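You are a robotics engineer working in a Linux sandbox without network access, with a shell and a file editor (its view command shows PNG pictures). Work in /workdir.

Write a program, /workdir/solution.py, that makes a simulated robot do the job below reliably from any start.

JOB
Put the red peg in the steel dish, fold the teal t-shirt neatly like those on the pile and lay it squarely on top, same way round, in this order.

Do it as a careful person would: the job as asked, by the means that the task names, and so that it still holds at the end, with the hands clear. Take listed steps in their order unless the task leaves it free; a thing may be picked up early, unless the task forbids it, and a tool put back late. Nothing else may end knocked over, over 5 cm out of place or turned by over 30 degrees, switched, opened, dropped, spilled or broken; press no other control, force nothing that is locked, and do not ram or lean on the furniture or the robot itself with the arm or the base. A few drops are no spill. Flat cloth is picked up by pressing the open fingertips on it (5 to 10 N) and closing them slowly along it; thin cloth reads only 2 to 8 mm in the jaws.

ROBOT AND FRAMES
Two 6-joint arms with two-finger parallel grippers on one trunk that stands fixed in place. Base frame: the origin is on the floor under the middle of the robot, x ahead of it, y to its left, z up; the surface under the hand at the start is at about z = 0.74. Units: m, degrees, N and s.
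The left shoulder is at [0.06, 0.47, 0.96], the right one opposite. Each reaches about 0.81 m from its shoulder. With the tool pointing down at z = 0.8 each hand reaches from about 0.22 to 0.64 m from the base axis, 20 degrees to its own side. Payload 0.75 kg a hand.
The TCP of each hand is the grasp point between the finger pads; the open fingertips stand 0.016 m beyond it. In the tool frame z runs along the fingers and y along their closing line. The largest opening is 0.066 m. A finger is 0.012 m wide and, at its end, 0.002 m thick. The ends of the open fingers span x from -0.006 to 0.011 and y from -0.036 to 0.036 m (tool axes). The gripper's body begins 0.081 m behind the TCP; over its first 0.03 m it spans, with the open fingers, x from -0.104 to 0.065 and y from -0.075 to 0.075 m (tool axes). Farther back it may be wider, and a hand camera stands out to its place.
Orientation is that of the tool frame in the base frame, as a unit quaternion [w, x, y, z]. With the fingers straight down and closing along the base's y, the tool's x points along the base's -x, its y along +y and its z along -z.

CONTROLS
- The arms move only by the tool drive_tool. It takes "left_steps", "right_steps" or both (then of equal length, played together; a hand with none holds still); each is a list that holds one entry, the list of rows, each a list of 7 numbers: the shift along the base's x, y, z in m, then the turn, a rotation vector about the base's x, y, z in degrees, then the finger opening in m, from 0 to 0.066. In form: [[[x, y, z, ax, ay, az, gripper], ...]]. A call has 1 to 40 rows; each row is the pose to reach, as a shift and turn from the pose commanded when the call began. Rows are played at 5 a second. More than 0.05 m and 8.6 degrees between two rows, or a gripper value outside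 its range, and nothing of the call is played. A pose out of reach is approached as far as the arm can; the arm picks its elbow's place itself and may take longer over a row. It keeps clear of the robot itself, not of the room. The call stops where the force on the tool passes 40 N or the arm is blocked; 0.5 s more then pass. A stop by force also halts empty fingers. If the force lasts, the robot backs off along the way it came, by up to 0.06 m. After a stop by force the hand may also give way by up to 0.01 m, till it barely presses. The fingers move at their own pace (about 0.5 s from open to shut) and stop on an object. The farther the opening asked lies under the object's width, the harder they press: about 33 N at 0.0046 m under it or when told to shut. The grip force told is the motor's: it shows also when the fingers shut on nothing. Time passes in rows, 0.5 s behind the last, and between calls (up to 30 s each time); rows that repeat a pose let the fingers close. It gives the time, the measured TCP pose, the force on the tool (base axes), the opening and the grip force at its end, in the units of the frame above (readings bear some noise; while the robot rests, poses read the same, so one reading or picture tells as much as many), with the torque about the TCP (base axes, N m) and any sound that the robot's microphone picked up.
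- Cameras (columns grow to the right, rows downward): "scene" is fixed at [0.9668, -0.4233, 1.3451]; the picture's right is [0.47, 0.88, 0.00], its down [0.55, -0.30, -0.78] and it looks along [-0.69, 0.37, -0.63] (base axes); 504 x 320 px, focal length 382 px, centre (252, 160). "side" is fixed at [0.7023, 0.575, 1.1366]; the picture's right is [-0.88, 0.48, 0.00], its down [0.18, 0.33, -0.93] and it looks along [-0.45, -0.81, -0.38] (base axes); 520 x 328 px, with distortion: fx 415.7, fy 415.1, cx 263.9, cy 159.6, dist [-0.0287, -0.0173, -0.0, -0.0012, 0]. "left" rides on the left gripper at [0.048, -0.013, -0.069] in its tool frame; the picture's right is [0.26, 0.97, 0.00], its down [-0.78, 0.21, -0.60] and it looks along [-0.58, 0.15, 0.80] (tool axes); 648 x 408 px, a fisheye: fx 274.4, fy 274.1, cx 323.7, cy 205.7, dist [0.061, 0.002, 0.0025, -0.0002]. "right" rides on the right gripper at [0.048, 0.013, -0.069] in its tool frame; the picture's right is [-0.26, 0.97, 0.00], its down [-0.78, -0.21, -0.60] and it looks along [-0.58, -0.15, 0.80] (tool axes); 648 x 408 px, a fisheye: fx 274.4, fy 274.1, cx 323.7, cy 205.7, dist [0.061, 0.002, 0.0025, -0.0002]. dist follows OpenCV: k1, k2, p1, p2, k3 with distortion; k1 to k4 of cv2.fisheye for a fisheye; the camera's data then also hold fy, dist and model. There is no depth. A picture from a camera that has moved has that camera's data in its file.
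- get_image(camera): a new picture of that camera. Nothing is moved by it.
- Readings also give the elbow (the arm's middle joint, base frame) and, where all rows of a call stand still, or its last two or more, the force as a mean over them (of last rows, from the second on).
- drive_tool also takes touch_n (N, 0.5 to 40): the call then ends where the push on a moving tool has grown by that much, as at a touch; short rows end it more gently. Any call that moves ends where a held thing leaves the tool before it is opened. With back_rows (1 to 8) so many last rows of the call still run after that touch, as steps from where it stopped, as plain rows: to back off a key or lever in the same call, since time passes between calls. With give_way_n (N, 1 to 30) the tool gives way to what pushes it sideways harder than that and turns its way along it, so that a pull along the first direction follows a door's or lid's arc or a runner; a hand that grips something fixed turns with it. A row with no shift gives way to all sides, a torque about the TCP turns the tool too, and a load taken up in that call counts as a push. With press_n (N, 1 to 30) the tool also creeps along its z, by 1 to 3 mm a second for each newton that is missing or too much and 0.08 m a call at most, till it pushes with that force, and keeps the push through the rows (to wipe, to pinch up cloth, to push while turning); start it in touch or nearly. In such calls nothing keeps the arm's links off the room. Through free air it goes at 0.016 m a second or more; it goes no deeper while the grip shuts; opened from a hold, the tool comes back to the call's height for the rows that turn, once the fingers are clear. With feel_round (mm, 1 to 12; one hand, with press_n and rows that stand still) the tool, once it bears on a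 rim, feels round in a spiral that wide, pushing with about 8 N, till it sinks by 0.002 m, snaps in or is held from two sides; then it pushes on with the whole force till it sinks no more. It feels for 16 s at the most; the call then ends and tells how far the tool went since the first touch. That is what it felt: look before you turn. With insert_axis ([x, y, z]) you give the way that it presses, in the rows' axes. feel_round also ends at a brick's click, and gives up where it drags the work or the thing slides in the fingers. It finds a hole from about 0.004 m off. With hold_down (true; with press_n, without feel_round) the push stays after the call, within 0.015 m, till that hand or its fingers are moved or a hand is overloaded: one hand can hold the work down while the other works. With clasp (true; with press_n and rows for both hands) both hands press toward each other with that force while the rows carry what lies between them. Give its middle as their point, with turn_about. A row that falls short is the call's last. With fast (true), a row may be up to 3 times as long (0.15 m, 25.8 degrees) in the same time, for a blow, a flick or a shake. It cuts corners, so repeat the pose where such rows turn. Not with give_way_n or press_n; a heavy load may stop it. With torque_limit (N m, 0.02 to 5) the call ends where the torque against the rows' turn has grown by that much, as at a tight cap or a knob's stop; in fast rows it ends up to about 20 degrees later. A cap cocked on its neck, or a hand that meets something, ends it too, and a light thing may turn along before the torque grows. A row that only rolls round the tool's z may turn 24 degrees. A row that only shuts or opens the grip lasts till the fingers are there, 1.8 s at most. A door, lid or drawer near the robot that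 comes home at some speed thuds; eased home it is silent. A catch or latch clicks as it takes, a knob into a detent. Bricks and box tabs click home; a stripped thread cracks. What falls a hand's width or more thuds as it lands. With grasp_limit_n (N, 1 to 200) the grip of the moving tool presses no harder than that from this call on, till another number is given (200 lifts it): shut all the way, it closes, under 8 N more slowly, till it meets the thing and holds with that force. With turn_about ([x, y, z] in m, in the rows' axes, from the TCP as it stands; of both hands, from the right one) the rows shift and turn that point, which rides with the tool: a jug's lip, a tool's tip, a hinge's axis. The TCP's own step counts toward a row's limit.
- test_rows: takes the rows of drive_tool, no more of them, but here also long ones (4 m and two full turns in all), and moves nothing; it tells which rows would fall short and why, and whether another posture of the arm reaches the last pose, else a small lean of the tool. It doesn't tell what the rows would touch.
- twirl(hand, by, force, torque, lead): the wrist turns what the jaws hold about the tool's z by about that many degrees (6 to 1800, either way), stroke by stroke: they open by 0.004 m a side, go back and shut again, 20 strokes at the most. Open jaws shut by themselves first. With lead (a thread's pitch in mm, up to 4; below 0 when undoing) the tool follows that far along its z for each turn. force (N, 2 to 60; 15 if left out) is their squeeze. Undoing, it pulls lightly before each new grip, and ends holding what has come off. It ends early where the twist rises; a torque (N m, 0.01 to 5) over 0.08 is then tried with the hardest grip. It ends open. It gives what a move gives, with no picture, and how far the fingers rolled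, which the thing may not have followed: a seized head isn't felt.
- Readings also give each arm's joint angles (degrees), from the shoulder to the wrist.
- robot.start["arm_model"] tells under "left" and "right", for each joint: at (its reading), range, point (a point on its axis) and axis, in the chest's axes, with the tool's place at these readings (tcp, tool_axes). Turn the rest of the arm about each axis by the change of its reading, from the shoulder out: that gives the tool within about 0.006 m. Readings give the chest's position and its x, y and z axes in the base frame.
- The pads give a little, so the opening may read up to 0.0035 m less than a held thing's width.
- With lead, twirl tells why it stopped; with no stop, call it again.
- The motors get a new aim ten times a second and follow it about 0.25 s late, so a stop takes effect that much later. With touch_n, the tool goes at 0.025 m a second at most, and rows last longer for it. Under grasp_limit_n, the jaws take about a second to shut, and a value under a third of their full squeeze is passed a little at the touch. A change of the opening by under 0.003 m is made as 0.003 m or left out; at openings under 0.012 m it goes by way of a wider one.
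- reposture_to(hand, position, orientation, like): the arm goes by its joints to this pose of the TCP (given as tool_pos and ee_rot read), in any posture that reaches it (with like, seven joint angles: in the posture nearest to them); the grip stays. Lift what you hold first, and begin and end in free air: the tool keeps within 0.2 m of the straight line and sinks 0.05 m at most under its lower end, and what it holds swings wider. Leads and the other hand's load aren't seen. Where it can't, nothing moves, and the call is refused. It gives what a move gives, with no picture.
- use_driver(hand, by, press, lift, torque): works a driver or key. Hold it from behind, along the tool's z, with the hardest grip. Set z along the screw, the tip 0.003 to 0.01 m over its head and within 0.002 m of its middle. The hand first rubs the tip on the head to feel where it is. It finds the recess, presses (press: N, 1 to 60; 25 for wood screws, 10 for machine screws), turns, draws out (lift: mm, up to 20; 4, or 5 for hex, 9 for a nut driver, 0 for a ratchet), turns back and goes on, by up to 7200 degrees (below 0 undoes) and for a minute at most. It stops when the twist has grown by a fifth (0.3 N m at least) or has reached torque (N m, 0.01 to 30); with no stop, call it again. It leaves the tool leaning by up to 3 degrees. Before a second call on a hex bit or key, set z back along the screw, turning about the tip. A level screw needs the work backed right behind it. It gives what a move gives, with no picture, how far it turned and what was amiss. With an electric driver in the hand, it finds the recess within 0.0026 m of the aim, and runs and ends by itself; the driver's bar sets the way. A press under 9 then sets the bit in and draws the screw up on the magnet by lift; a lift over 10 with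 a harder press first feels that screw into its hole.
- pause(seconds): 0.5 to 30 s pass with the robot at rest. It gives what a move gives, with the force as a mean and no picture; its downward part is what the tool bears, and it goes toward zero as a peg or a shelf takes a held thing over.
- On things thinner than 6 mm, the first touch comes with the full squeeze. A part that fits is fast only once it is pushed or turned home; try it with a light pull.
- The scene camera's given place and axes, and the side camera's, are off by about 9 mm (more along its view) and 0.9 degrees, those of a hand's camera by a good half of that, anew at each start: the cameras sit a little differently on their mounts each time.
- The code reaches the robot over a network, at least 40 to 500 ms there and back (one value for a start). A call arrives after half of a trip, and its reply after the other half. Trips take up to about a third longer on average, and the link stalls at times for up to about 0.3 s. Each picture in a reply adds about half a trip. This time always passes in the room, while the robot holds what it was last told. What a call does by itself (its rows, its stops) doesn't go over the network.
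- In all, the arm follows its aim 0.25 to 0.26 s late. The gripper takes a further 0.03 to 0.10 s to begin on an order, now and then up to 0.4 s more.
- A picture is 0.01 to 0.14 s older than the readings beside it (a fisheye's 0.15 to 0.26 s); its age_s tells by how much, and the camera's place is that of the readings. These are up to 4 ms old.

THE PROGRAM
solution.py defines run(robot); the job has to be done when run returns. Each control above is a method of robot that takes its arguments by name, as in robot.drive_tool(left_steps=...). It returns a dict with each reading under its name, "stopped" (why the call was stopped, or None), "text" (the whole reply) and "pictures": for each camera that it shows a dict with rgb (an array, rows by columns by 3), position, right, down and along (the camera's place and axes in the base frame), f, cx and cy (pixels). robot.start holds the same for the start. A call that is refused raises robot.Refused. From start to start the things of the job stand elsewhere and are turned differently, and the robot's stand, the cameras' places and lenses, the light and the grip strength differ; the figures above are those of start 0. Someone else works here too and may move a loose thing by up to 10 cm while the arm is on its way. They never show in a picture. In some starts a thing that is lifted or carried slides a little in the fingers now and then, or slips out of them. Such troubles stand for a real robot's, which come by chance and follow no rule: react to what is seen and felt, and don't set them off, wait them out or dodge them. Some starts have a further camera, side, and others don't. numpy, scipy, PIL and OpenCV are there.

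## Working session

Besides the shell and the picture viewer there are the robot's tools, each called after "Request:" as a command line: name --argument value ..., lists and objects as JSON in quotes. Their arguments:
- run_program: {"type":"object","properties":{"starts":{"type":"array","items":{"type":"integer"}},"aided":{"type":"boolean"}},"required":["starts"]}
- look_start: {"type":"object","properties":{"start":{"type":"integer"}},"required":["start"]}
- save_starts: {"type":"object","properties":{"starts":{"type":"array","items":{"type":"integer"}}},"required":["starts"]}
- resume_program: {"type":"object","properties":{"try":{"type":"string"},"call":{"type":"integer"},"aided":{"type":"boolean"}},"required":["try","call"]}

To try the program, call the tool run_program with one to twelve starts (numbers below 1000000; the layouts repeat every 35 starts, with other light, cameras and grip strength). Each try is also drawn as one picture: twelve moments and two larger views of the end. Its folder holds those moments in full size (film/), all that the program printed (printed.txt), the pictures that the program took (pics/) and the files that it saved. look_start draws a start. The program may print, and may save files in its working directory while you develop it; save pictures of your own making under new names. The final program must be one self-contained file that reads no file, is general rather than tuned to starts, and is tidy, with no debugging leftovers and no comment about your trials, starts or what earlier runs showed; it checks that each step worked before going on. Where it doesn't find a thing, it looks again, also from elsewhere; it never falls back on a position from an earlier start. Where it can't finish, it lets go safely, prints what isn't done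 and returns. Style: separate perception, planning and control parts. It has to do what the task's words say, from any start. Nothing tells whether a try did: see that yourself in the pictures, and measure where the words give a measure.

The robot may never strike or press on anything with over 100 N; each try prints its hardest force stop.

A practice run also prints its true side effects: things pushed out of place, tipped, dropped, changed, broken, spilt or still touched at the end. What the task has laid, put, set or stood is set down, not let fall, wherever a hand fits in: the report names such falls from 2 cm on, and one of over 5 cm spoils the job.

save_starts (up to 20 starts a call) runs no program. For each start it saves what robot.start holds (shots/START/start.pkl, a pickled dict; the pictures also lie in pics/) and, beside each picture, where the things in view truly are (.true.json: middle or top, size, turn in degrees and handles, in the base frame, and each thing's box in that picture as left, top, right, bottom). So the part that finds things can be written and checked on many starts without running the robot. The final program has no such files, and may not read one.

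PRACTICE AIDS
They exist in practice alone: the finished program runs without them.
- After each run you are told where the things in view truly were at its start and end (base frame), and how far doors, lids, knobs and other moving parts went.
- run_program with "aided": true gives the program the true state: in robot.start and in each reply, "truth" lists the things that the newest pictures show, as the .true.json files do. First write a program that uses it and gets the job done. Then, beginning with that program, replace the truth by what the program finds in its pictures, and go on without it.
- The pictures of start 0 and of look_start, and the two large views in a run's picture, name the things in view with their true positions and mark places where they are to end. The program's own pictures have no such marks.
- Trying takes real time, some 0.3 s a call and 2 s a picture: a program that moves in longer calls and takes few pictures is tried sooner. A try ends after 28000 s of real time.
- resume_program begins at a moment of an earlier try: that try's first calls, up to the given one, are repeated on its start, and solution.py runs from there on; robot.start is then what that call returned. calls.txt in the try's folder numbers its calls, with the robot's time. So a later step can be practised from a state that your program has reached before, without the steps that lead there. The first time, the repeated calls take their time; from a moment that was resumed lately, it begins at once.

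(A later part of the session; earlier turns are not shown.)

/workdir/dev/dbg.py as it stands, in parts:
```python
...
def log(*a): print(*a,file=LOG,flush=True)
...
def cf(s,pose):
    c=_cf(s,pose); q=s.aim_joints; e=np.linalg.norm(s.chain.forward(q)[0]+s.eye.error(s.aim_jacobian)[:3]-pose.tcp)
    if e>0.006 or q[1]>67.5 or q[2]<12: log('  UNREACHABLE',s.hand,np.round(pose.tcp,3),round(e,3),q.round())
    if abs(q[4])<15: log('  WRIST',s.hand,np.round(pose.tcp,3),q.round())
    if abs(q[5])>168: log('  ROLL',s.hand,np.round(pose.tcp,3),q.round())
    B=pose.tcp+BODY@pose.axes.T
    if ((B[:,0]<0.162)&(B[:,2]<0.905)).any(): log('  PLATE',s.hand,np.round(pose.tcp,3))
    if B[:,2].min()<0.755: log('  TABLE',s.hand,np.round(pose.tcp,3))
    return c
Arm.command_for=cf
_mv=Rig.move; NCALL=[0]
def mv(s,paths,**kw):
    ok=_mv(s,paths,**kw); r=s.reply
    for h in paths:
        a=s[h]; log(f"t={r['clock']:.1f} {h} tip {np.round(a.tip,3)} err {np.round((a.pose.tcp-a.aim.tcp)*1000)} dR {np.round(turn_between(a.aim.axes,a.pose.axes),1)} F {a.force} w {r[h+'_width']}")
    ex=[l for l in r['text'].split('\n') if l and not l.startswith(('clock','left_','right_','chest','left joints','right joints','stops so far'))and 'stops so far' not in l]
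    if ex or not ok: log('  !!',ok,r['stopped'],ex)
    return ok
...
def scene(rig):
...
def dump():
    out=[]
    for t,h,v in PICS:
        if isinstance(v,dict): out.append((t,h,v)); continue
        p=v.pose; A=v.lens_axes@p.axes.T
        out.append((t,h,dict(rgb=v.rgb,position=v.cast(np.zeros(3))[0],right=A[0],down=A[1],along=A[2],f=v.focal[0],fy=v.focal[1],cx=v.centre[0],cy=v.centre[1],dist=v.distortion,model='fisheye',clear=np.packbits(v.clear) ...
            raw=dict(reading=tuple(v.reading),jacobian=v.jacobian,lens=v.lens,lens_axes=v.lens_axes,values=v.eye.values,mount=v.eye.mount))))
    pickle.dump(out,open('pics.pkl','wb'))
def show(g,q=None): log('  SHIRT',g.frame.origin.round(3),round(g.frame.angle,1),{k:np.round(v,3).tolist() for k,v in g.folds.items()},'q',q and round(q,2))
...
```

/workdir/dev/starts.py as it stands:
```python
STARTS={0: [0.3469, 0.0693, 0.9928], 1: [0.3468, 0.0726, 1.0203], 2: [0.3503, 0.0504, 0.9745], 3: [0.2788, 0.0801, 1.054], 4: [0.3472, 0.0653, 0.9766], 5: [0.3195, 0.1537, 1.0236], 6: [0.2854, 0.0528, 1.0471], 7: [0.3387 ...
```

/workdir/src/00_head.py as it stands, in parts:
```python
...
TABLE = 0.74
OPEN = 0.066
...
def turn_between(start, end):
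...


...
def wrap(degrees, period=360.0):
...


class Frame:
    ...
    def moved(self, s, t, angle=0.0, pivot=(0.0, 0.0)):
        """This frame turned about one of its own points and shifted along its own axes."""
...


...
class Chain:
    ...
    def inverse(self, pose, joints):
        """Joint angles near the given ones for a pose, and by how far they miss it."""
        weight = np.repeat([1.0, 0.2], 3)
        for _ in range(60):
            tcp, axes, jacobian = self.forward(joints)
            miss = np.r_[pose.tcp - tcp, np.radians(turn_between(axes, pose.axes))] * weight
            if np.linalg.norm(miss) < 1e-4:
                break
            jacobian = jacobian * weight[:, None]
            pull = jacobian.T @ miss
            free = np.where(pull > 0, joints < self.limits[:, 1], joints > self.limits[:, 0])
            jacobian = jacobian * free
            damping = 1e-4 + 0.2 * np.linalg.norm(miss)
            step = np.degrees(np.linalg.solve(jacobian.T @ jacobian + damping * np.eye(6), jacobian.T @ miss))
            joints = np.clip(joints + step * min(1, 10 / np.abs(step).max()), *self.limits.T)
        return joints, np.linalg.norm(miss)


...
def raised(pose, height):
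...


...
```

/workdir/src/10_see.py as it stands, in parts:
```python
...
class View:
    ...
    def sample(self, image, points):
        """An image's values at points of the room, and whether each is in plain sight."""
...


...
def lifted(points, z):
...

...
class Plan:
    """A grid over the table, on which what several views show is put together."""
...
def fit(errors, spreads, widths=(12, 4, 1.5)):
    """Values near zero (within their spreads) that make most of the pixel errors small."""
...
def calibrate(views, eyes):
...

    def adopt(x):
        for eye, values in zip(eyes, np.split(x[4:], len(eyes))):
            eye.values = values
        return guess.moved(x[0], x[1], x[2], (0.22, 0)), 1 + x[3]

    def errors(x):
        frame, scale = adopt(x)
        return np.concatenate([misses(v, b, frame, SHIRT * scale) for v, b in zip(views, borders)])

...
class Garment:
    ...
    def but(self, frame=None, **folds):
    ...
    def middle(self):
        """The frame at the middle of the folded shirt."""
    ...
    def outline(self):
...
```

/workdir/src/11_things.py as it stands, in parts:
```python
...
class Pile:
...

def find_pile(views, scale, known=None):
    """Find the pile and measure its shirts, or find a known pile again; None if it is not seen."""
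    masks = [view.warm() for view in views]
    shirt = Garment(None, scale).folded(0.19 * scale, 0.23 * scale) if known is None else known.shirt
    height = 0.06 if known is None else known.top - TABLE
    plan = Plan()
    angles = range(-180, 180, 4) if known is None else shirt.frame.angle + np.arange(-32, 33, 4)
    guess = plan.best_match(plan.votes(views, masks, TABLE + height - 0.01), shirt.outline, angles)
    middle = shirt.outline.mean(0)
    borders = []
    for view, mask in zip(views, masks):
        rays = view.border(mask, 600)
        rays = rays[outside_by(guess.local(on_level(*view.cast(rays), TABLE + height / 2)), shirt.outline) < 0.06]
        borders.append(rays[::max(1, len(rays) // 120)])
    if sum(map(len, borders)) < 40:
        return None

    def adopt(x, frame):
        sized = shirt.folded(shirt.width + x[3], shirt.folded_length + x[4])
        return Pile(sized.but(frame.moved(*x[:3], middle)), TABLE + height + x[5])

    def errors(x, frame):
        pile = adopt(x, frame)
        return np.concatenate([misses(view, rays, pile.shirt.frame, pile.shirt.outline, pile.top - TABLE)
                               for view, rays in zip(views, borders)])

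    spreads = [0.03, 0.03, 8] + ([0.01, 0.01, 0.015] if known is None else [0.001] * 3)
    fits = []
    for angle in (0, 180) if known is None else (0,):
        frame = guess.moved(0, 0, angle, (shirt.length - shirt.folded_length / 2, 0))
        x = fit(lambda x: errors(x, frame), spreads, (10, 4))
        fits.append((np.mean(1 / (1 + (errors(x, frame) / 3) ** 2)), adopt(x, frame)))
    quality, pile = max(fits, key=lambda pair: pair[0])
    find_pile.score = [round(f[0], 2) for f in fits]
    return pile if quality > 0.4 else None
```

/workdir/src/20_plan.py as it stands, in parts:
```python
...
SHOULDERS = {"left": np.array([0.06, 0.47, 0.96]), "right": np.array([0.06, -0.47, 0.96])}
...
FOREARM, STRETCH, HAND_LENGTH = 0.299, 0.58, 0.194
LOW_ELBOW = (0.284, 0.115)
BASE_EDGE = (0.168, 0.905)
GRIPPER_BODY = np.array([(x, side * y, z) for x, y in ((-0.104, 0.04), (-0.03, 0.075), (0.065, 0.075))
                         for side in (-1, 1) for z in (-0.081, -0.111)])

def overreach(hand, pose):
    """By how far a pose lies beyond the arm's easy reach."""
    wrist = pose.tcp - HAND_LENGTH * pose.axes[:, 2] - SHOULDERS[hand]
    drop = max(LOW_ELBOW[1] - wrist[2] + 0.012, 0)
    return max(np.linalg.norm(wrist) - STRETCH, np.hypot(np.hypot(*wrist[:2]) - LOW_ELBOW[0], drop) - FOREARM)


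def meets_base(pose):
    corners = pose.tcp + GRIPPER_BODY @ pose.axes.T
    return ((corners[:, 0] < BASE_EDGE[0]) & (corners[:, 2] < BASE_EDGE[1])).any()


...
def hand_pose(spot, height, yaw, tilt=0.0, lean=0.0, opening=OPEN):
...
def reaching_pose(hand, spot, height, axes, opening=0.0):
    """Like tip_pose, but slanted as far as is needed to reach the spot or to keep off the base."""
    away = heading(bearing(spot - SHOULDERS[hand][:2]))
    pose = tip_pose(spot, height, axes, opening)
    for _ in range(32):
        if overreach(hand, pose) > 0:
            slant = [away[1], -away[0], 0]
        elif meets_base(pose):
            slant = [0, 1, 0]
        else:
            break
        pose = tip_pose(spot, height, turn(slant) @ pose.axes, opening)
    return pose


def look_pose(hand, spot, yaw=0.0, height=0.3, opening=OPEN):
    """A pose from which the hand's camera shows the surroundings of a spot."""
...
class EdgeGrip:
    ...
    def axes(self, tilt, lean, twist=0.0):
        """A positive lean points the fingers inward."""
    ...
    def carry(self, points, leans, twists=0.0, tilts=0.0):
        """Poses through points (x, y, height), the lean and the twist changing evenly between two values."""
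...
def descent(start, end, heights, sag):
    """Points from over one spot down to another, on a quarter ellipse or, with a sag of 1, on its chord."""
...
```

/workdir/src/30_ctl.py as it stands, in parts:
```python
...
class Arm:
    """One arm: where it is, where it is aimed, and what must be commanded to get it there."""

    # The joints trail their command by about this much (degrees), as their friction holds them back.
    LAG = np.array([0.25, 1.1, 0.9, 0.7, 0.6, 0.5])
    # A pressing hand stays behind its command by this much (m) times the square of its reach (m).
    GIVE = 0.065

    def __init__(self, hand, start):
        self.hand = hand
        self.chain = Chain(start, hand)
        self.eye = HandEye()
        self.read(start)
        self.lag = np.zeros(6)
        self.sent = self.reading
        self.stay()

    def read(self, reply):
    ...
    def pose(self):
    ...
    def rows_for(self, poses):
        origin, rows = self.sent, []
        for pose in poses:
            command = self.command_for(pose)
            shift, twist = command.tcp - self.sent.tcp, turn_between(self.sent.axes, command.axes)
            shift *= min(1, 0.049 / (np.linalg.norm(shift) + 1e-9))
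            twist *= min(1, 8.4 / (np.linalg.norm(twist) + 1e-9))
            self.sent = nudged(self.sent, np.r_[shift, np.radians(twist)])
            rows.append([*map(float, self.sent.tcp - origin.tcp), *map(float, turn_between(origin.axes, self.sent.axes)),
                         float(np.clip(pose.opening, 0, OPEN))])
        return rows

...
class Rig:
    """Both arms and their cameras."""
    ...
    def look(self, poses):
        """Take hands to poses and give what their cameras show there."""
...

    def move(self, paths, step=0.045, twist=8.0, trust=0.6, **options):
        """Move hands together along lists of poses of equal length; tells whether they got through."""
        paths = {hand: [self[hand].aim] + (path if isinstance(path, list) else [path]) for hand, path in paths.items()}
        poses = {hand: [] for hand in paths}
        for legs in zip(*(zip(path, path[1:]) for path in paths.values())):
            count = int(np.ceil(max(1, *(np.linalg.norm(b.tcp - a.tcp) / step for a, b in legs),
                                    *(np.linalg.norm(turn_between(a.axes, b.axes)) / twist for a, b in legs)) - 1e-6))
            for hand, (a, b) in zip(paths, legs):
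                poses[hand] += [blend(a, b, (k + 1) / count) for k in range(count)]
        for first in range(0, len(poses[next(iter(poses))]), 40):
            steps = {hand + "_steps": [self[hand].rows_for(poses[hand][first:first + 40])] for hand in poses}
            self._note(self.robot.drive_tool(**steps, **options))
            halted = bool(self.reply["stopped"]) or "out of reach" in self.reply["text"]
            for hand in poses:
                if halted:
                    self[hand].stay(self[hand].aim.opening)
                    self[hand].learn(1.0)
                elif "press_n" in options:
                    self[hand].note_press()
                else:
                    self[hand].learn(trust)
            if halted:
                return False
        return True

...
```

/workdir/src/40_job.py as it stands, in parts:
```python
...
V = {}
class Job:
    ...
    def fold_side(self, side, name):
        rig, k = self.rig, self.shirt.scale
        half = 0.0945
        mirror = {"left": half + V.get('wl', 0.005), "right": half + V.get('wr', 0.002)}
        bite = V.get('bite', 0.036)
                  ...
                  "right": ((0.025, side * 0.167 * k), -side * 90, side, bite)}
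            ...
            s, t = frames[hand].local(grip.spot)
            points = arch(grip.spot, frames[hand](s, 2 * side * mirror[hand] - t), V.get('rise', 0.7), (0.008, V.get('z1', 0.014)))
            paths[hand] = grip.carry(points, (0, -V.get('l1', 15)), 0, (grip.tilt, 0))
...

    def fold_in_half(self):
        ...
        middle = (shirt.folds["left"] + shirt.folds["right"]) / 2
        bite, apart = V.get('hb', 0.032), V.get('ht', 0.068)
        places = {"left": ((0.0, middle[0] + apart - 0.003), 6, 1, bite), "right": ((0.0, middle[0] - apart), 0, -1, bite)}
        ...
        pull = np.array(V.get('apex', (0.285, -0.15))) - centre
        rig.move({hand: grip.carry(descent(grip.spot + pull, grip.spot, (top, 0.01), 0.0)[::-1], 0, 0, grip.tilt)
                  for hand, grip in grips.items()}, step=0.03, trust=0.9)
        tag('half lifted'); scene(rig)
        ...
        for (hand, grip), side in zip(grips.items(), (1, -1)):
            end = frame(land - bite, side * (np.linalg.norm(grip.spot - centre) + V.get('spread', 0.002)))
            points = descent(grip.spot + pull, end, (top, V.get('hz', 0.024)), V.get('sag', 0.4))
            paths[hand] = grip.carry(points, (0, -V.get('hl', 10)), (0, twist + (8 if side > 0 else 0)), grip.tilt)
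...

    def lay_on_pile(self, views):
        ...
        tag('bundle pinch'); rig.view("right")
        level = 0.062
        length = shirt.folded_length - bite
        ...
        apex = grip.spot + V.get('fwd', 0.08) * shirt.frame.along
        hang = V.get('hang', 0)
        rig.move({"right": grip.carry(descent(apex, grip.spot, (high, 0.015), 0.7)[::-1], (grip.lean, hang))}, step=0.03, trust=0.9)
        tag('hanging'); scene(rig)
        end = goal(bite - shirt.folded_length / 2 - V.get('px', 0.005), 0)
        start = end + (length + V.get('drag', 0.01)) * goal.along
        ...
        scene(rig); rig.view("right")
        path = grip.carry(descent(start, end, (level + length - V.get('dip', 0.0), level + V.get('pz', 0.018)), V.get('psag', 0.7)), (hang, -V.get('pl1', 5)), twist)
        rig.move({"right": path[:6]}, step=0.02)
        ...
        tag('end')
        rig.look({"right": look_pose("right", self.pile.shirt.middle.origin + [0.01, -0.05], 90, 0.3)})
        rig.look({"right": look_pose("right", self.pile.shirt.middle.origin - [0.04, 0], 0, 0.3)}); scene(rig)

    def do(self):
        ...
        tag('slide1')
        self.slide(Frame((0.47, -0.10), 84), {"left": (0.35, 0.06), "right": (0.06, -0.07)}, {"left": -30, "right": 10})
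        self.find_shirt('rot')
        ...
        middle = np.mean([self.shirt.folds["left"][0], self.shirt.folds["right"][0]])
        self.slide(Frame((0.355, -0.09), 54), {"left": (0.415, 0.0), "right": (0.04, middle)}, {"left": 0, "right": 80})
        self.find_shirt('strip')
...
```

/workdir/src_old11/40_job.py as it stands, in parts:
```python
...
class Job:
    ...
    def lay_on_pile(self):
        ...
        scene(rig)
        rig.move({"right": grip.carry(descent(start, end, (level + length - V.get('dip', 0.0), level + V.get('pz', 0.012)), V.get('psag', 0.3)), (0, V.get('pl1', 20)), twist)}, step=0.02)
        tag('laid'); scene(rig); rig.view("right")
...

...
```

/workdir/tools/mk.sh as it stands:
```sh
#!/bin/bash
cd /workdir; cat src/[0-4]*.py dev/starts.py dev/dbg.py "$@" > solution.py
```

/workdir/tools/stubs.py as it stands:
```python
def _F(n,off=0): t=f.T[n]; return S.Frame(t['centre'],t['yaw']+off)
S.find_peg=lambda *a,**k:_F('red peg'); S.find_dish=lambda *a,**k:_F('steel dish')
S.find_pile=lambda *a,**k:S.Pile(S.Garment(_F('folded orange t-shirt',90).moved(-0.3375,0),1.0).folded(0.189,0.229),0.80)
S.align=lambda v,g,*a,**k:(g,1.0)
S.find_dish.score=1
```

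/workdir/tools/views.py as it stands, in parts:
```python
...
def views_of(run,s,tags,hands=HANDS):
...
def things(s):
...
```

View /workdir/viz/m1.png

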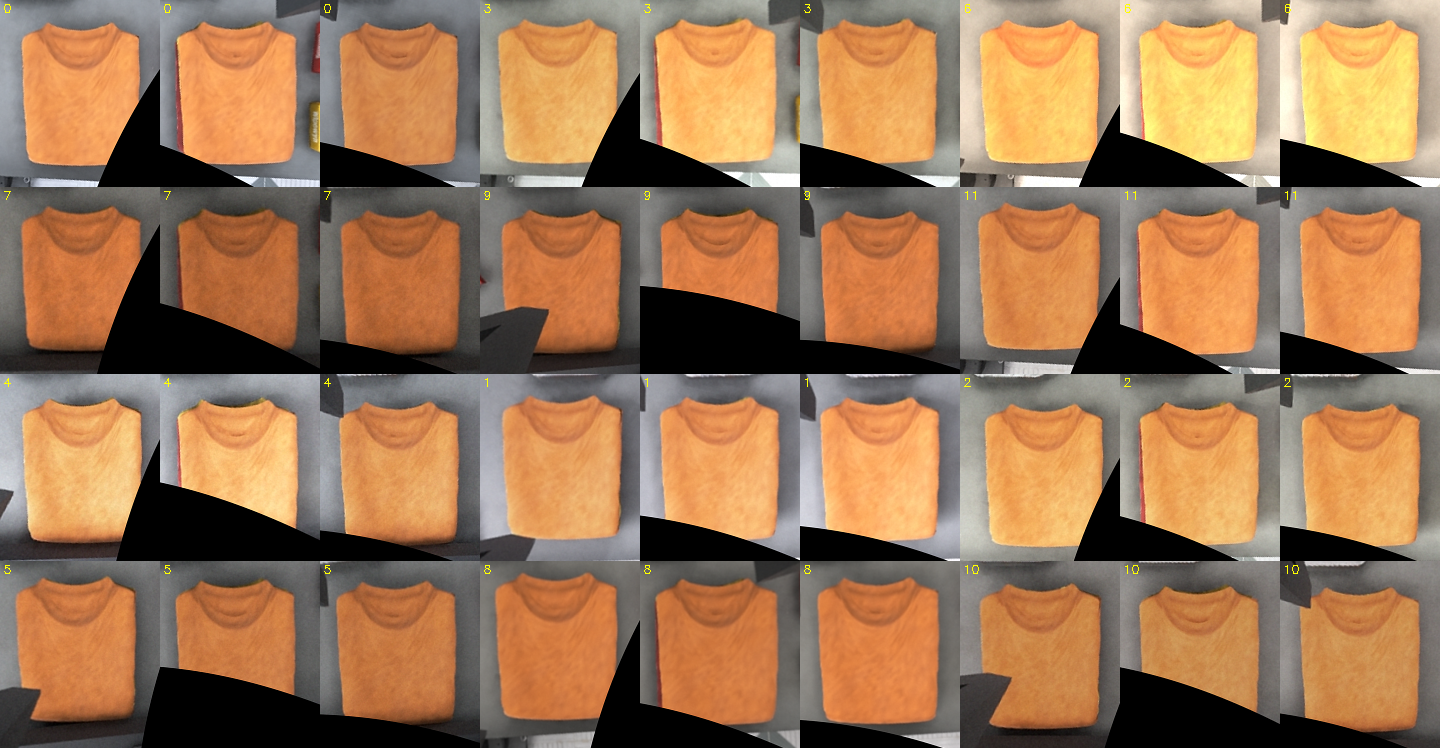

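```bash
cd /workdir && sed -n '172,186p' runs/013_start4/log.txt | cut -c1-140; sed -n '174,184p' runs/013_start7/log.txt | cut -c1-140;  for s in 9 10 5; do sed -n '/== laying/,/== end/p' runs/013_start$s/log.txt | grep tip| cut -c1-140; done; python3 - <<'EOF'
import sys; sys.path.insert(0,'tools'); from views import *
for s in range(35):
    T=things(s); p=T['folded orange t-shirt']; d=T['steel dish']; print(s,np.round(p['centre'][:2],3),round(p['yaw']+90),np.round(np.array(d['centre'][:2])-p['centre'][:2],2),end=' | ' if s%3<2 else '\n')
EOF
```

```text
== bundle pinch
t=180.5 right tip [ 3.680e-01 -1.000e-03  1.009e+00] err [ 4. 11. -4.] dR [ 0.3 -0.1 -0.2] F [11.2 17.   2.5] w 0.0074
== hanging
t=186.1 right tip [ 0.399 -0.403  1.021] err [-4. -0.  8.] dR [ 0.1  2.8 -0.5] F [12.7  3.6  5.1] w 0.0067
t=189.5 right tip [ 0.3   -0.404  0.917] err [ 2. -1.  8.] dR [-0.3  0.3 -0.2] F [11.1  3.2  2. ] w 0.0067
== laying
t=192.6 right tip [ 0.214 -0.404  0.827] err [0. 0. 0.] dR [0. 0. 0.] F [ 3.  -1.5  6.6] w 0.0067
  !! False None ["right hand out of reach, approached as far as the arm can: row 10 (row 10: the arm would meet the robot's body; short by 0
== laid
t=194.4 right tip [ 0.206 -0.405  0.831] err [0. 0. 0.] dR [0. 0. 0.] F [11.1  4.8 -4.6] w 0.0235
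  !! False None ["right hand out of reach, approached as far as the arm can: row 5 (row 5: the arm would meet the robot's body; short by 0.0
== end
t=196.7 right tip [ 0.291 -0.473  1.03 ] err [ -3.  -5. -11.] dR [-1.9  1.6 -0.4] F [-10.2  -0.5  -8.1] w 0.066
t=200.3 right tip [ 0.223 -0.404  1.039] err [-7. -1. -2.] dR [-0.3  1.  -0.3] F [10.8  2.1  6.2] w 0.066
== hanging
t=209.8 right tip [ 0.412 -0.428  1.022] err [-0. -2. 13.] dR [-1.4  3.3  0. ] F [17.3  2.5  4.8] w 0.0038
t=213.8 right tip [ 0.323 -0.426  0.903] err [-3. -0.  9.] dR [-0.5  1.   0.2] F [14.   0.8  1.8] w 0.0038
== laying
t=217.8 right tip [ 0.23  -0.425  0.827] err [-1. -0.  7.] dR [ 0.2 -0.3  0.2] F [11.5  3.6 -0.8] w 0.0038
== laid
t=219.8 right tip [ 0.227 -0.426  0.825] err [0. 0. 0.] dR [0. 0. 0.] F [7.  1.1 0. ] w 0.0238
  !! False None ["right hand out of reach, approached as far as the arm can: row 4 (row 4: the arm would meet the robot's body; short by 0.0
== end
t=222.2 right tip [ 0.304 -0.497  1.032] err [-5. -6. -9.] dR [-1.   2.3 -0.1] F [-10.4   0.7  -8.3] w 0.0658
t=226.3 right tip [ 0.236 -0.424  1.038] err [-8.  1. -3.] dR [-0.1  1.4 -0.6] F [11.2  1.3  4.6] w 0.0658
t=186.6 right tip [ 0.229 -0.327  0.823] err [-2. -3.  3.] dR [-0.4  0.7  0.1] F [2.6 0.1 7.1] w 0.007
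t=189.0 right tip [ 0.212 -0.316  0.888] err [0. 6. 7.] dR [ 0.9 -0.1 -0. ] F [ 1.9  0.8 -9.4] w 0.024
t=188.4 right tip [ 0.232 -0.356  0.826] err [-1. -2.  6.] dR [-0.1  0.4  0.1] F [ 2.9 -0.4  8.2] w 0.0064
t=191.3 right tip [ 0.213 -0.35   0.888] err [-0.  4.  7.] dR [ 0.9 -0.   0.4] F [  1.5   1.9 -10.8] w 0.0238
t=230.9 right tip [ 0.233 -0.352  0.826] err [-3. -1.  6.] dR [0.3 0.2 0.2] F [11.6  7.2 -3.9] w 0.0061
t=233.9 right tip [ 0.214 -0.345  0.886] err [-2.  5.  5.] dR [0.7 0.4 0.3] F [  2.1  -0.7 -10.4] w 0.0242
0 [ 0.345 -0.433] 3 [0.22 0.08] | 1 [ 0.358 -0.343] -2 [ 0.2  -0.01] | 2 [ 0.347 -0.411] 0 [0.21 0.06]
3 [ 0.342 -0.424] 2 [0.22 0.07] | 4 [ 0.294 -0.401] -2 [0.22 0.05] | 5 [ 0.299 -0.359] -6 [0.21 0.06]
6 [ 0.343 -0.39 ] 3 [0.22 0.04] | 7 [ 0.302 -0.422] -1 [0.21 0.07] | 8 [ 0.344 -0.417] -4 [0.22 0.07]
9 [ 0.297 -0.328] -5 [0.21 0.03] | 10 [ 0.307 -0.352] 0 [0.2  0.05] | 11 [ 0.344 -0.411] 3 [0.22 0.06]
12 [ 0.34  -0.397] 0 [0.22 0.05] | 13 [ 0.349 -0.403] 4 [0.21 0.05] | 14 [ 0.303 -0.426] 1 [0.21 0.08]
15 [ 0.344 -0.354] 2 [0.22 0.05] | 16 [ 0.356 -0.434] -1 [0.2  0.08] | 17 [ 0.304 -0.406] 2 [0.21 0.06]
18 [ 0.297 -0.377] 2 [0.21 0.03] | 19 [ 0.341 -0.415] -1 [0.22 0.06] | 20 [ 0.351 -0.348] -7 [ 0.21 -0.  ]
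21 [ 0.354 -0.404] -3 [0.21 0.05] | 22 [ 0.348 -0.359] 4 [0.21 0.06] | 23 [ 0.307 -0.367] -1 [0.2  0.07]
24 [ 0.344 -0.418] 1 [0.22 0.07] | 25 [ 0.353 -0.376] -6 [0.21 0.08] | 26 [ 0.354 -0.408] 2 [0.21 0.06]
27 [ 0.341 -0.435] 2 [0.22 0.09] | 28 [ 0.341 -0.406] -1 [0.22 0.06] | 29 [ 0.352 -0.445] 0 [0.21 0.1 ]
30 [ 0.349 -0.401] 5 [0.21 0.1 ] | 31 [ 0.343 -0.404] 0 [0.22 0.05] | 32 [ 0.353 -0.396] 2 [0.21 0.05]
33 [ 0.349 -0.423] 3 [0.21 0.07] | 34 [ 0.294 -0.402] -3 [0.22 0.05] | 
```

```bash
cd /workdir && cp -r src src_old13 && python3 - <<'EOF'
import re
def sub(f,a,b,n=1):
    s=open(f).read(); assert s.count(a)>=1,(f,a); open(f,'w').write(s.replace(a,b) if n==0 else s.replace(a,b,n))
T='src/11_things.py'
sub(T,'''def find_pile(views''','''def seams(views, frame, z):
    """How strongly thin dark lines, as of a collar, show in a patch round a frame."""
    points = lifted(Plan(frame, (-0.03, 0.03), (-0.05, 0.05), 0.002).points, z)
    depths = []
    for view in views:
        green, seen = view.sample(view.colour[..., 1], points)
        if seen.all():
            depths.append(cv2.morphologyEx(np.log(green + 10), cv2.MORPH_BLACKHAT, np.ones((9, 9))).mean())
    return np.mean(depths) if depths else np.nan


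def find_pile(views''')
sub(T,'''    fits = []
    for angle in (0, 180) if known is None else (0,):
        frame = guess.moved(0, 0, angle, (shirt.length - shirt.folded_length / 2, 0))
        x = fit(lambda x: errors(x, frame), spreads, (10, 4))
        fits.append((np.mean(1 / (1 + (errors(x, frame) / 3) ** 2)), adopt(x, frame)))
    quality, pile = max(fits, key=lambda pair: pair[0])
    find_pile.score = [round(f[0], 2) for f in fits]
    return pile if quality > 0.4 else None
''','''    x = fit(errors, spreads, (10, 4))
    return adopt(x) if np.mean(1 / (1 + (errors(x) / 3) ** 2)) > 0.4 else None
''')
sub(T,'''    middle = shirt.outline.mean(0)
    borders = []
    for view, mask in zip(views, masks):''','''    middle = (shirt.length - shirt.folded_length / 2, 0)
    if known is None:
        front, back = (seams(views, guess.moved(middle[0] + s, 0), TABLE + height) for s in (0.055, -0.055))
        log('  seams', round(front, 3), round(back, 3))
        if not max(front, back) > 1.3 * min(back, front):
            return None
        guess = guess.moved(0, 0, 0 if front > back else 180, middle)
    borders = []
    for view, mask in zip(views, masks):''')
sub(T,'def adopt(x, frame):','def adopt(x):'); sub(T,'sized.but(frame.moved(*x[:3], middle))','sized.but(guess.moved(*x[:3], middle))')
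sub(T,'''def errors(x, frame):
        pile = adopt(x, frame)''','''def errors(x):
        pile = adopt(x)''')
sub(T,'[0.01, 0.01, 0.015] if known','[0.01, 0.01, 0.006] if known')
EOF
cat > tools/t_pile.py <<'EOF'
import sys,time; sys.path.insert(0,'tools'); from views import *; import views as M
M.log=lambda *a:print(*a,end=' ')
E=[]
for s in sys.argv[2].split(','):
    C=views_of(sys.argv[1],s,['cal'],['right']); N=views_of(sys.argv[1],s,['side'],['right']); P=views_of(sys.argv[1],s,['pile'],['right']); T=things(s)['folded orange t-shirt']
    def d(p): return np.zeros(6) if p is None else np.r_[(p.shirt.middle.origin-T['centre'][:2])*1000,wrap(p.shirt.middle.angle-T['yaw']-90),1000*np.array([p.shirt.width,p.shirt.folded_length,p.top-.74])].round().astype(int)
    a=find_pile(N+C[:2],1.0); b=find_pile(N+P,1.0)
    r=[d(a),d(b),d(find_pile(P,1.0,a))[:3]]
    print(s,*r); E.append(np.concatenate(r))
print(np.mean(E,0).round(1)); print(np.std(E,0).round(1))
EOF
python3 tools/t_pile.py 013 0,3,6,7,9,11,4,1,2,5,8,10
```

```text
  seams 0.046 0.021   seams 0.047 0.023 0 [  3  -3   1 180 221  56] [  2  -2   1 179 222  55] [ 1 -1  1]
  seams 0.042 0.021   seams 0.044 0.022 3 [  6   0   1 178 220  60] [  6   1   1 180 223  56] [5 2 1]
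  seams 0.042 0.022   seams 0.042 0.025 6 [  5  -1   1 179 222  56] [  5  -1   1 178 223  54] [ 5 -1  1]
  seams 0.046 0.022   seams 0.033 0.042 7 [  0  -4   1 182 227  57] [0. 0. 0. 0. 0. 0.] [-3 -3  1]
  seams 0.048 0.028   seams 0.049 0.029 9 [ -3  -1   0 179 228  56] [ -4  -1   0 179 230  56] [-5 -1  0]
  seams 0.047 0.025   seams 0.047 0.025 11 [  2  -1   1 181 223  60] [  4  -1   0 182 224  57] [ 3 -2  0]
  seams 0.047 0.026   seams 0.048 0.028 4 [ -7  -4   1 181 228  52] [ -8  -3   2 182 230  49] [-9 -1  2]
  seams 0.046 0.021   seams 0.041 0.022 1 [  1  -3   1 179 222  53] [  1  -3   1 177 221  54] [ 0 -2  1]
  seams 0.044 0.023   seams 0.025 0.04 2 [ -7  -5   1 182 223  54] [ -9  -4   0 180 222  52] [-9 -3  0]
  seams 0.029 0.044   seams 0.047 0.028 5 [  3   3   1 176 228  62] [  2   4   1 178 230  59] [0 3 1]
  seams 0.041 0.021   seams 0.041 0.022 8 [  8   1   2 180 224  63] [ 10   1   1 182 224  59] [7 0 1]
  seams 0.048 0.025   seams 0.049 0.026 10 [ -6  -1   0 178 225  59] [ -7  -1   0 180 230  58] [-7 -2  0]
[ 4.000e-01 -1.600e+00  9.000e-01  1.796e+02  2.242e+02  5.730e+01
  2.000e-01 -8.000e-01  7.000e-01  1.648e+02  2.066e+02  5.080e+01
 -1.000e+00 -9.000e-01  8.000e-01]
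[ 4.9  2.2  0.5  1.7  2.8  3.3  5.7  2.1  0.6 49.7 62.4 15.6  5.3  1.8
  0.6]
```

```bash
cd /workdir && python3 - <<'EOF'
def sub(f,a,b,n=1):
    s=open(f).read(); assert s.count(a)>=1,(f,a); open(f,'w').write(s.replace(a,b) if n==0 else s.replace(a,b,n))
T='src/11_things.py'
sub(T,'''            depths.append(cv2.morphologyEx(np.log(green + 10), cv2.MORPH_BLACKHAT, np.ones((9, 9))).mean())''',
'''            light = cv2.GaussianBlur(np.log(green + 10), (0, 0), 1.0)
            depths.append(np.mean(cv2.morphologyEx(light, cv2.MORPH_BLACKHAT, np.ones((13, 13))) ** 2))''')
sub(T,'(-0.03, 0.03), (-0.05, 0.05), 0.002)','(-0.025, 0.025), (-0.05, 0.05), 0.002)')
sub(T,"round(front, 3), round(back, 3))","round(front * 1e3, 2), round(back * 1e3, 2))")
sub(T,"> 1.3 * min","> 1.5 * min")
EOF
python3 tools/t_pile.py 013 0,3,6,7,9,11,4,1,2,5,8,10 | cut -c1-110
```

```text
  seams 5.38 0.5   seams 5.26 0.64 0 [  3  -3   1 180 221  56] [  2  -2   1 179 222  55] [ 1 -1  1]
  seams 3.76 0.61   seams 3.87 0.61 3 [  6   0   1 178 220  60] [  6   1   1 180 223  56] [5 2 1]
  seams 4.74 0.6   seams 4.85 0.83 6 [  5  -1   1 179 222  56] [  5  -1   1 178 223  54] [ 5 -1  1]
  seams 4.65 0.65   seams 0.99 4.07 7 [  0  -4   1 182 227  57] [ -2  -3   1 181 230  56] [-3 -3  1]
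  seams 4.47 0.63   seams 4.47 0.71 9 [ -3  -1   0 179 228  56] [ -4  -1   0 179 230  56] [-5 -1  0]
  seams 5.59 0.94   seams 5.26 0.86 11 [  2  -1   1 181 223  60] [  4  -1   0 182 224  57] [ 3 -2  0]
  seams 4.63 0.82   seams 5.37 0.85 4 [ -7  -4   1 181 228  52] [ -8  -3   2 182 230  49] [-9 -1  2]
  seams 5.31 0.63   seams 4.63 0.7 1 [  1  -3   1 179 222  53] [  1  -3   1 177 221  54] [ 0 -2  1]
  seams 4.92 0.67   seams 0.85 4.2 2 [ -7  -5   1 182 223  54] [ -9  -4   0 180 222  52] [-9 -3  0]
  seams 0.97 4.06   seams 4.89 0.9 5 [  3   3   1 176 228  62] [  2   4   1 178 230  59] [0 3 1]
  seams 4.16 0.58   seams 4.1 0.61 8 [  8   1   2 180 224  63] [ 10   1   1 182 224  59] [7 0 1]
  seams 5.29 0.62   seams 5.54 0.63 10 [ -6  -1   0 178 225  59] [ -7  -1   0 180 230  58] [-7 -2  0]
[  0.4  -1.6   0.9 179.6 224.2  57.3   0.   -1.1   0.8 179.8 225.8  55.4
  -1.   -0.9   0.8]
[4.9 2.2 0.5 1.7 2.8 3.3 5.8 2.1 0.6 1.6 3.7 2.8 5.3 1.8 0.6]
```

```bash
cd /workdir && python3 - <<'EOF'
def sub(f,a,b,n=1):
    s=open(f).read(); assert s.count(a)>=1,(f,a); open(f,'w').write(s.replace(a,b) if n==0 else s.replace(a,b,n))
sub('src/11_things.py',"> 1.5 * min","> 2 * min")
P='src/20_plan.py'
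sub(P,'''    return ((corners[:, 0] < BASE_EDGE[0]) & (corners[:, 2] < BASE_EDGE[1])).any()''',
'''    wrist = pose.tcp - HAND_LENGTH * pose.axes[:, 2]
    return (((corners[:, 0] < BASE_EDGE[0]) & (corners[:, 2] < BASE_EDGE[1])).any()
            or min(np.hypot(*(wrist - shoulder)[:2]) for shoulder in SHOULDERS.values()) < COLUMN_ROOM)''')
sub(P,"BASE_EDGE = (0.168, 0.905)\n","BASE_EDGE = (0.168, 0.905)\nCOLUMN_ROOM = 0.175\n")
sub(P,"for _ in range(32):","for _ in range(60):")
C='src/30_ctl.py'
sub(C,"    GIVE = 0.065\n","    GIVE = 0.065\n    # A free hand sags by this much (m) times the square of its reach (m).\n    SAG = 0.05\n")
sub(C,'''        origin, rows = self.sent, []
''','''        origin, reach, rows = self.sent, self.aim_jacobian[2, 1], []
''')
sub(C,"0.049 / (np","0.047 / (np")
sub(C,'''            rows.append([*map(float, self.sent.tcp - origin.tcp), *map(float, turn_between(origin.axes, self.sent.axes)),
                         float(np.clip(pose.opening, 0, OPEN))])''','''            row = raised(self.sent, self.SAG * (self.aim_jacobian[2, 1] ** 2 - reach ** 2))
            rows.append(np.r_[row.tcp - origin.tcp, turn_between(origin.axes, row.axes), np.clip(pose.opening, 0, OPEN)].tolist())''')
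sub(C,"step=0.045, twist","step=0.043, twist")
J='src/40_job.py'
sub(J,"half + V.get('wl', 0.005), \"right\": half + V.get('wr', 0.002)","half + V.get('wl', 0.013), \"right\": half + V.get('wr', 0.011)")
sub(J,"V.get('z1', 0.014)","V.get('z1', 0.018)")
sub(J,"V.get('ht', 0.068)","V.get('ht', 0.072)")
sub(J,'''        rig.move({hand: grip.carry(descent(grip.spot + pull, grip.spot, (top, 0.01), 0.0)[::-1], 0, 0, grip.tilt)
                  for hand, grip in grips.items()}, step=0.03, trust=0.9)''','''        spread = V.get('spread', 0.005)
        spots = {hand: grip.spot + side * spread * shirt.frame.across for (hand, grip), side in zip(grips.items(), (1, -1))}
        rig.move({hand: grip.carry(descent(spots[hand] + pull, spots[hand], (top, 0.014), 0.0)[::-1], 0, 0, grip.tilt)
                  for hand, grip in grips.items()}, step=0.03, trust=0.9)''')
sub(J,"np.linalg.norm(grip.spot - centre) + V.get('spread', 0.002)","np.linalg.norm(grip.spot - centre) + spread")
sub(J,"descent(grip.spot + pull, end,","descent(spots[hand] + pull, end,")
sub(J,"V.get('hz', 0.024)","V.get('hz', 0.028)")
sub(J,"level = 0.062","level = self.pile.top - TABLE + 0.005")
sub(J,"V.get('hang', 0)","V.get('hang', -15)")
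sub(J,"V.get('px', 0.005)","V.get('px', -0.003)")
sub(J,"V.get('psag', 0.7)","V.get('psag', 0.3)")
sub(J,"-V.get('pl1', 5)","V.get('pl1', 0)")
sub(J,"V.get('pz', 0.018)","V.get('pz', 0.024)")
sub(J,'''        rig.look({"right": look_pose("right", self.pile.shirt.middle.origin + [0.01, -0.05], 90, 0.3)})
        rig.look({"right": look_pose("right", self.pile.shirt.middle.origin - [0.04, 0], 0, 0.3)}); scene(rig)''',
'''        rig.look({"right": look_pose("right", self.pile.shirt.middle.origin + [0.0, 0.03], 90, 0.3)})
        rig.look({"right": look_pose("right", self.pile.shirt.middle.origin + [0.01, 0], 0, 0.32)})
        rig.look({"right": hand_pose(self.pile.shirt.middle.origin + [0.03, 0.2], 0.12, 90, -15)}); scene(rig)''')
sub(J,'''"right": (0.06, -0.07)}, {"left": -30, "right": 10})''','''"right": (0.06, -0.07)}, {"left": -30, "right": 10})''')
D='dev/dbg.py'
sub(D,"    ex=[l for","    for h in paths: JL.append((h,kw.get('press_n',0),ok,s[h].joints,s[h].aim_joints,s[h].lag.copy(),s[h].jacobian[2],pre[h],ROWS[h]))\n    ex=[l for")
sub(D,"    ok=_mv(s,paths,**kw)","    pre={h:tuple(s[h].reading) for h in paths}\n    for h in paths: ROWS[h]=[]\n    ok=_mv(s,paths,**kw)")
sub(D,"_mv=Rig.move;","JL=[]; ROWS={}; _rf=Arm.rows_for\ndef rf(s,poses):\n    r=_rf(s,poses); ROWS[s.hand].append(r); return r\nArm.rows_for=rf\n_mv=Rig.move;")
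sub(D,"    pickle.dump(out,open('pics.pkl','wb'))","    pickle.dump(out,open('pics.pkl','wb')); pickle.dump(JL,open('joints.pkl','wb'))")
sub(D,"    if e>0.006 or q[1]>67.5 or q[2]<12:","    if not hasattr(s,'n'): s.n=0\n    s.n+=(e>0.006 or abs(q[5])>168)\n    if s.n>12: return c\n    if e>0.006 or q[1]>67.5 or q[2]<12:")
EOF
cat > dev/var.py <<'EOF'
VAR={12:dict(),13:dict(hang=-35,hb=0.02),14:dict(psag=0.0,hb=0.026,spread=0.009),15:dict(hang=-35,psag=0.0,pb=0.035,hb=0.02,spread=0.009),
16:dict(dip=0.025,drag=0.03,hb=0.026,sf=8),17:dict(dip=0.025,drag=0.03,hang=-35,spread=0.009,sf=8),18:dict(dip=0.025,drag=0.03,psag=0.0,hb=0.02,sf=8),19:dict(dip=0.025,drag=0.03,pb=0.035,hb=0.026,spread=0.009,sf=8),
20:dict(pb=0.028,hb=0.026,hl=30),21:dict(hang=-55,dip=0.02,drag=0.02,hb=0.02,hl=30),22:dict(dip=0.025,drag=0.03,hang=0,psag=0.0,pb=0.038,hb=0.026,hl=30,spread=0.009,sf=4),23:dict(pb=0.035,hang=-25,hb=0.04,spread=0.009,sf=4)}
EOF
cat dev/starts.py | cut -c1-200; python3 -c "
exec(open('dev/starts.py').read()); print(len(STARTS))"; tools/mk.sh dev/var.py; python3 tools/dry.py 12,13,14,15,16,17,18,19,20,21,22,23
```

```text
STARTS={0: [0.3469, 0.0693, 0.9928], 1: [0.3468, 0.0726, 1.0203], 2: [0.3503, 0.0504, 0.9745], 3: [0.2788, 0.0801, 1.054], 4: [0.3472, 0.0653, 0.9766], 5: [0.3195, 0.1537, 1.0236], 6: [0.2854, 0.0528,
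35
start 12 clock 182
   == half hover 4   PLATE left [ 0.289 -0.028  0.764]
start 13 clock 184
   == half hover 7   PLATE left [ 0.286 -0.033  0.764]
   == half over 8   TABLE right [0.527 0.007 0.777]
   == half over 1   UNREACHABLE right [0.527 0.007 0.777] 0.0 [ 41.  69.  76. 161.  60. -90.]
start 14 clock 183
   == half hover 5   PLATE left [ 0.287 -0.03   0.764]
start 15 clock 185
   == half hover 7   PLATE left [ 0.286 -0.033  0.764]
   == half over 8   TABLE right [0.53  0.005 0.777]
   == half over 1   UNREACHABLE right [0.53  0.005 0.777] 0.0 [ 40.  69.  76. 161.  59. -90.]
start 16 clock 182
   == half hover 5   PLATE left [ 0.287 -0.03   0.764]
start 17 clock 183
   == half hover 4   PLATE left [ 0.289 -0.028  0.764]
start 18 clock 184
   == half hover 7   PLATE left [ 0.286 -0.033  0.764]
   == half over 8   TABLE right [0.527 0.007 0.777]
   == half over 1   UNREACHABLE right [0.527 0.007 0.777] 0.0 [ 41.  69.  76. 161.  60. -90.]
start 19 clock 181
   == half hover 5   PLATE left [ 0.287 -0.03   0.764]
start 20 clock 181
   == half hover 5   PLATE left [ 0.287 -0.03   0.764]
   == half lifted 7   ROLL left [0.366 0.074 0.829] [  47.   28.   99.   25.   35. -175.]
   == half lifted 3   UNREACHABLE left [0.375 0.085 0.797] 0.01 [  46.   32.   99.   26.   32. -175.]
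   == half over 5   UNREACHABLE left [0.379 0.089 0.786] 0.012 [  46.   33.   99.   26.   31. -175.]
   == half over 5   ROLL left [0.379 0.089 0.786] [  46.   33.   99.   26.   31. -175.]
start 21 clock 185
   == half hover 7   PLATE left [ 0.286 -0.033  0.764]
   == half lifted 7   ROLL left [0.373 0.083 0.829] [  46.   28.   99.   24.   35. -175.]
   == half lifted 4   UNREACHABLE left [0.382 0.094 0.797] 0.011 [  45.   32.   99.   25.   32. -175.]
   == half over 5   UNREACHABLE left [0.386 0.099 0.786] 0.013 [  45.   33.   99.   25.   31. -175.]
   == half over 5   ROLL left [0.386 0.099 0.786] [  45.   33.   99.   25.   31. -175.]
   == half over 2   WRIST right [0.528 0.011 0.785] [43. 54. 73. 77. 10. -2.]
   == bundle pinch 1   UNREACHABLE right [ 0.417 -0.011  1.046] 0.014 [ 53.  52.  11.  -1. 108.  89.]
   == hanging 3   UNREACHABLE right [ 0.42  -0.029  1.047] 0.008 [ 53.  51.  11.  -8. 110.  84.]
start 22 clock 182
   == half hover 5   PLATE left [ 0.287 -0.03   0.764]
   == half lifted 7   ROLL left [0.363 0.076 0.829] [  47.   28.  100.   25.   34. -175.]
   == half lifted 3   UNREACHABLE left [0.372 0.087 0.797] 0.01 [  46.   31.  100.   26.   31. -175.]
   == half over 5   UNREACHABLE left [0.376 0.092 0.786] 0.012 [  46.   33.  100.   26.   30. -175.]
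   == half over 5   ROLL left [0.376 0.092 0.786] [  46.   33.  100.   26.   30. -175.]
start 23 clock 182
   == peg 1   PLATE right [ 0.23  -0.147  0.8  ]
   == half hover 4   PLATE left [ 0.291 -0.024  0.764]
```

```bash
cd /workdir && cat >> tools/stubs.py <<'EOF'
_n=[0]
def _al(v,g,*a,**k): _n[0]+=1; return g,1.0+1e-4*_n[0]
S.align=_al
EOF
sed -i 's/Frame((0.355, -0.09), 54)/Frame((0.363, -0.09), 54)/' src/40_job.py
sed -i 's/hl=30/hl=20/g; s/hang=-55/hang=-48/' dev/var.py; tools/mk.sh dev/var.py; python3 tools/dry.py 12,13,15,18,20,21,22,23
```

```text
start 12 clock 181
start 13 clock 181
start 15 clock 182
start 18 clock 180
start 20 clock 179
   == half lifted 1   ROLL left [0.348 0.035 0.783] [  52.   36.   95.   23.   29. -170.]
   == half over 8   ROLL left [0.36  0.051 0.785] [  50.   35.   97.   25.   29. -174.]
start 21 clock 184
   == half lifted 2   ROLL left [0.355 0.044 0.783] [  51.   36.   96.   24.   29. -173.]
   == half over 8   ROLL left [0.367 0.061 0.785] [  49.   35.   97.   24.   30. -175.]
start 22 clock 180
   == half lifted 1   ROLL left [0.345 0.037 0.783] [  53.   36.   97.   23.   28. -170.]
   == half over 8   ROLL left [0.356 0.053 0.785] [  50.   35.   98.   25.   29. -174.]
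start 23 clock 180
   == peg 1   PLATE right [ 0.23  -0.147  0.8  ]
```

```bash
cd /workdir && sed -i 's/,hl=20//g' dev/var.py; tools/mk.sh dev/var.py
```

```text
(no output)
```

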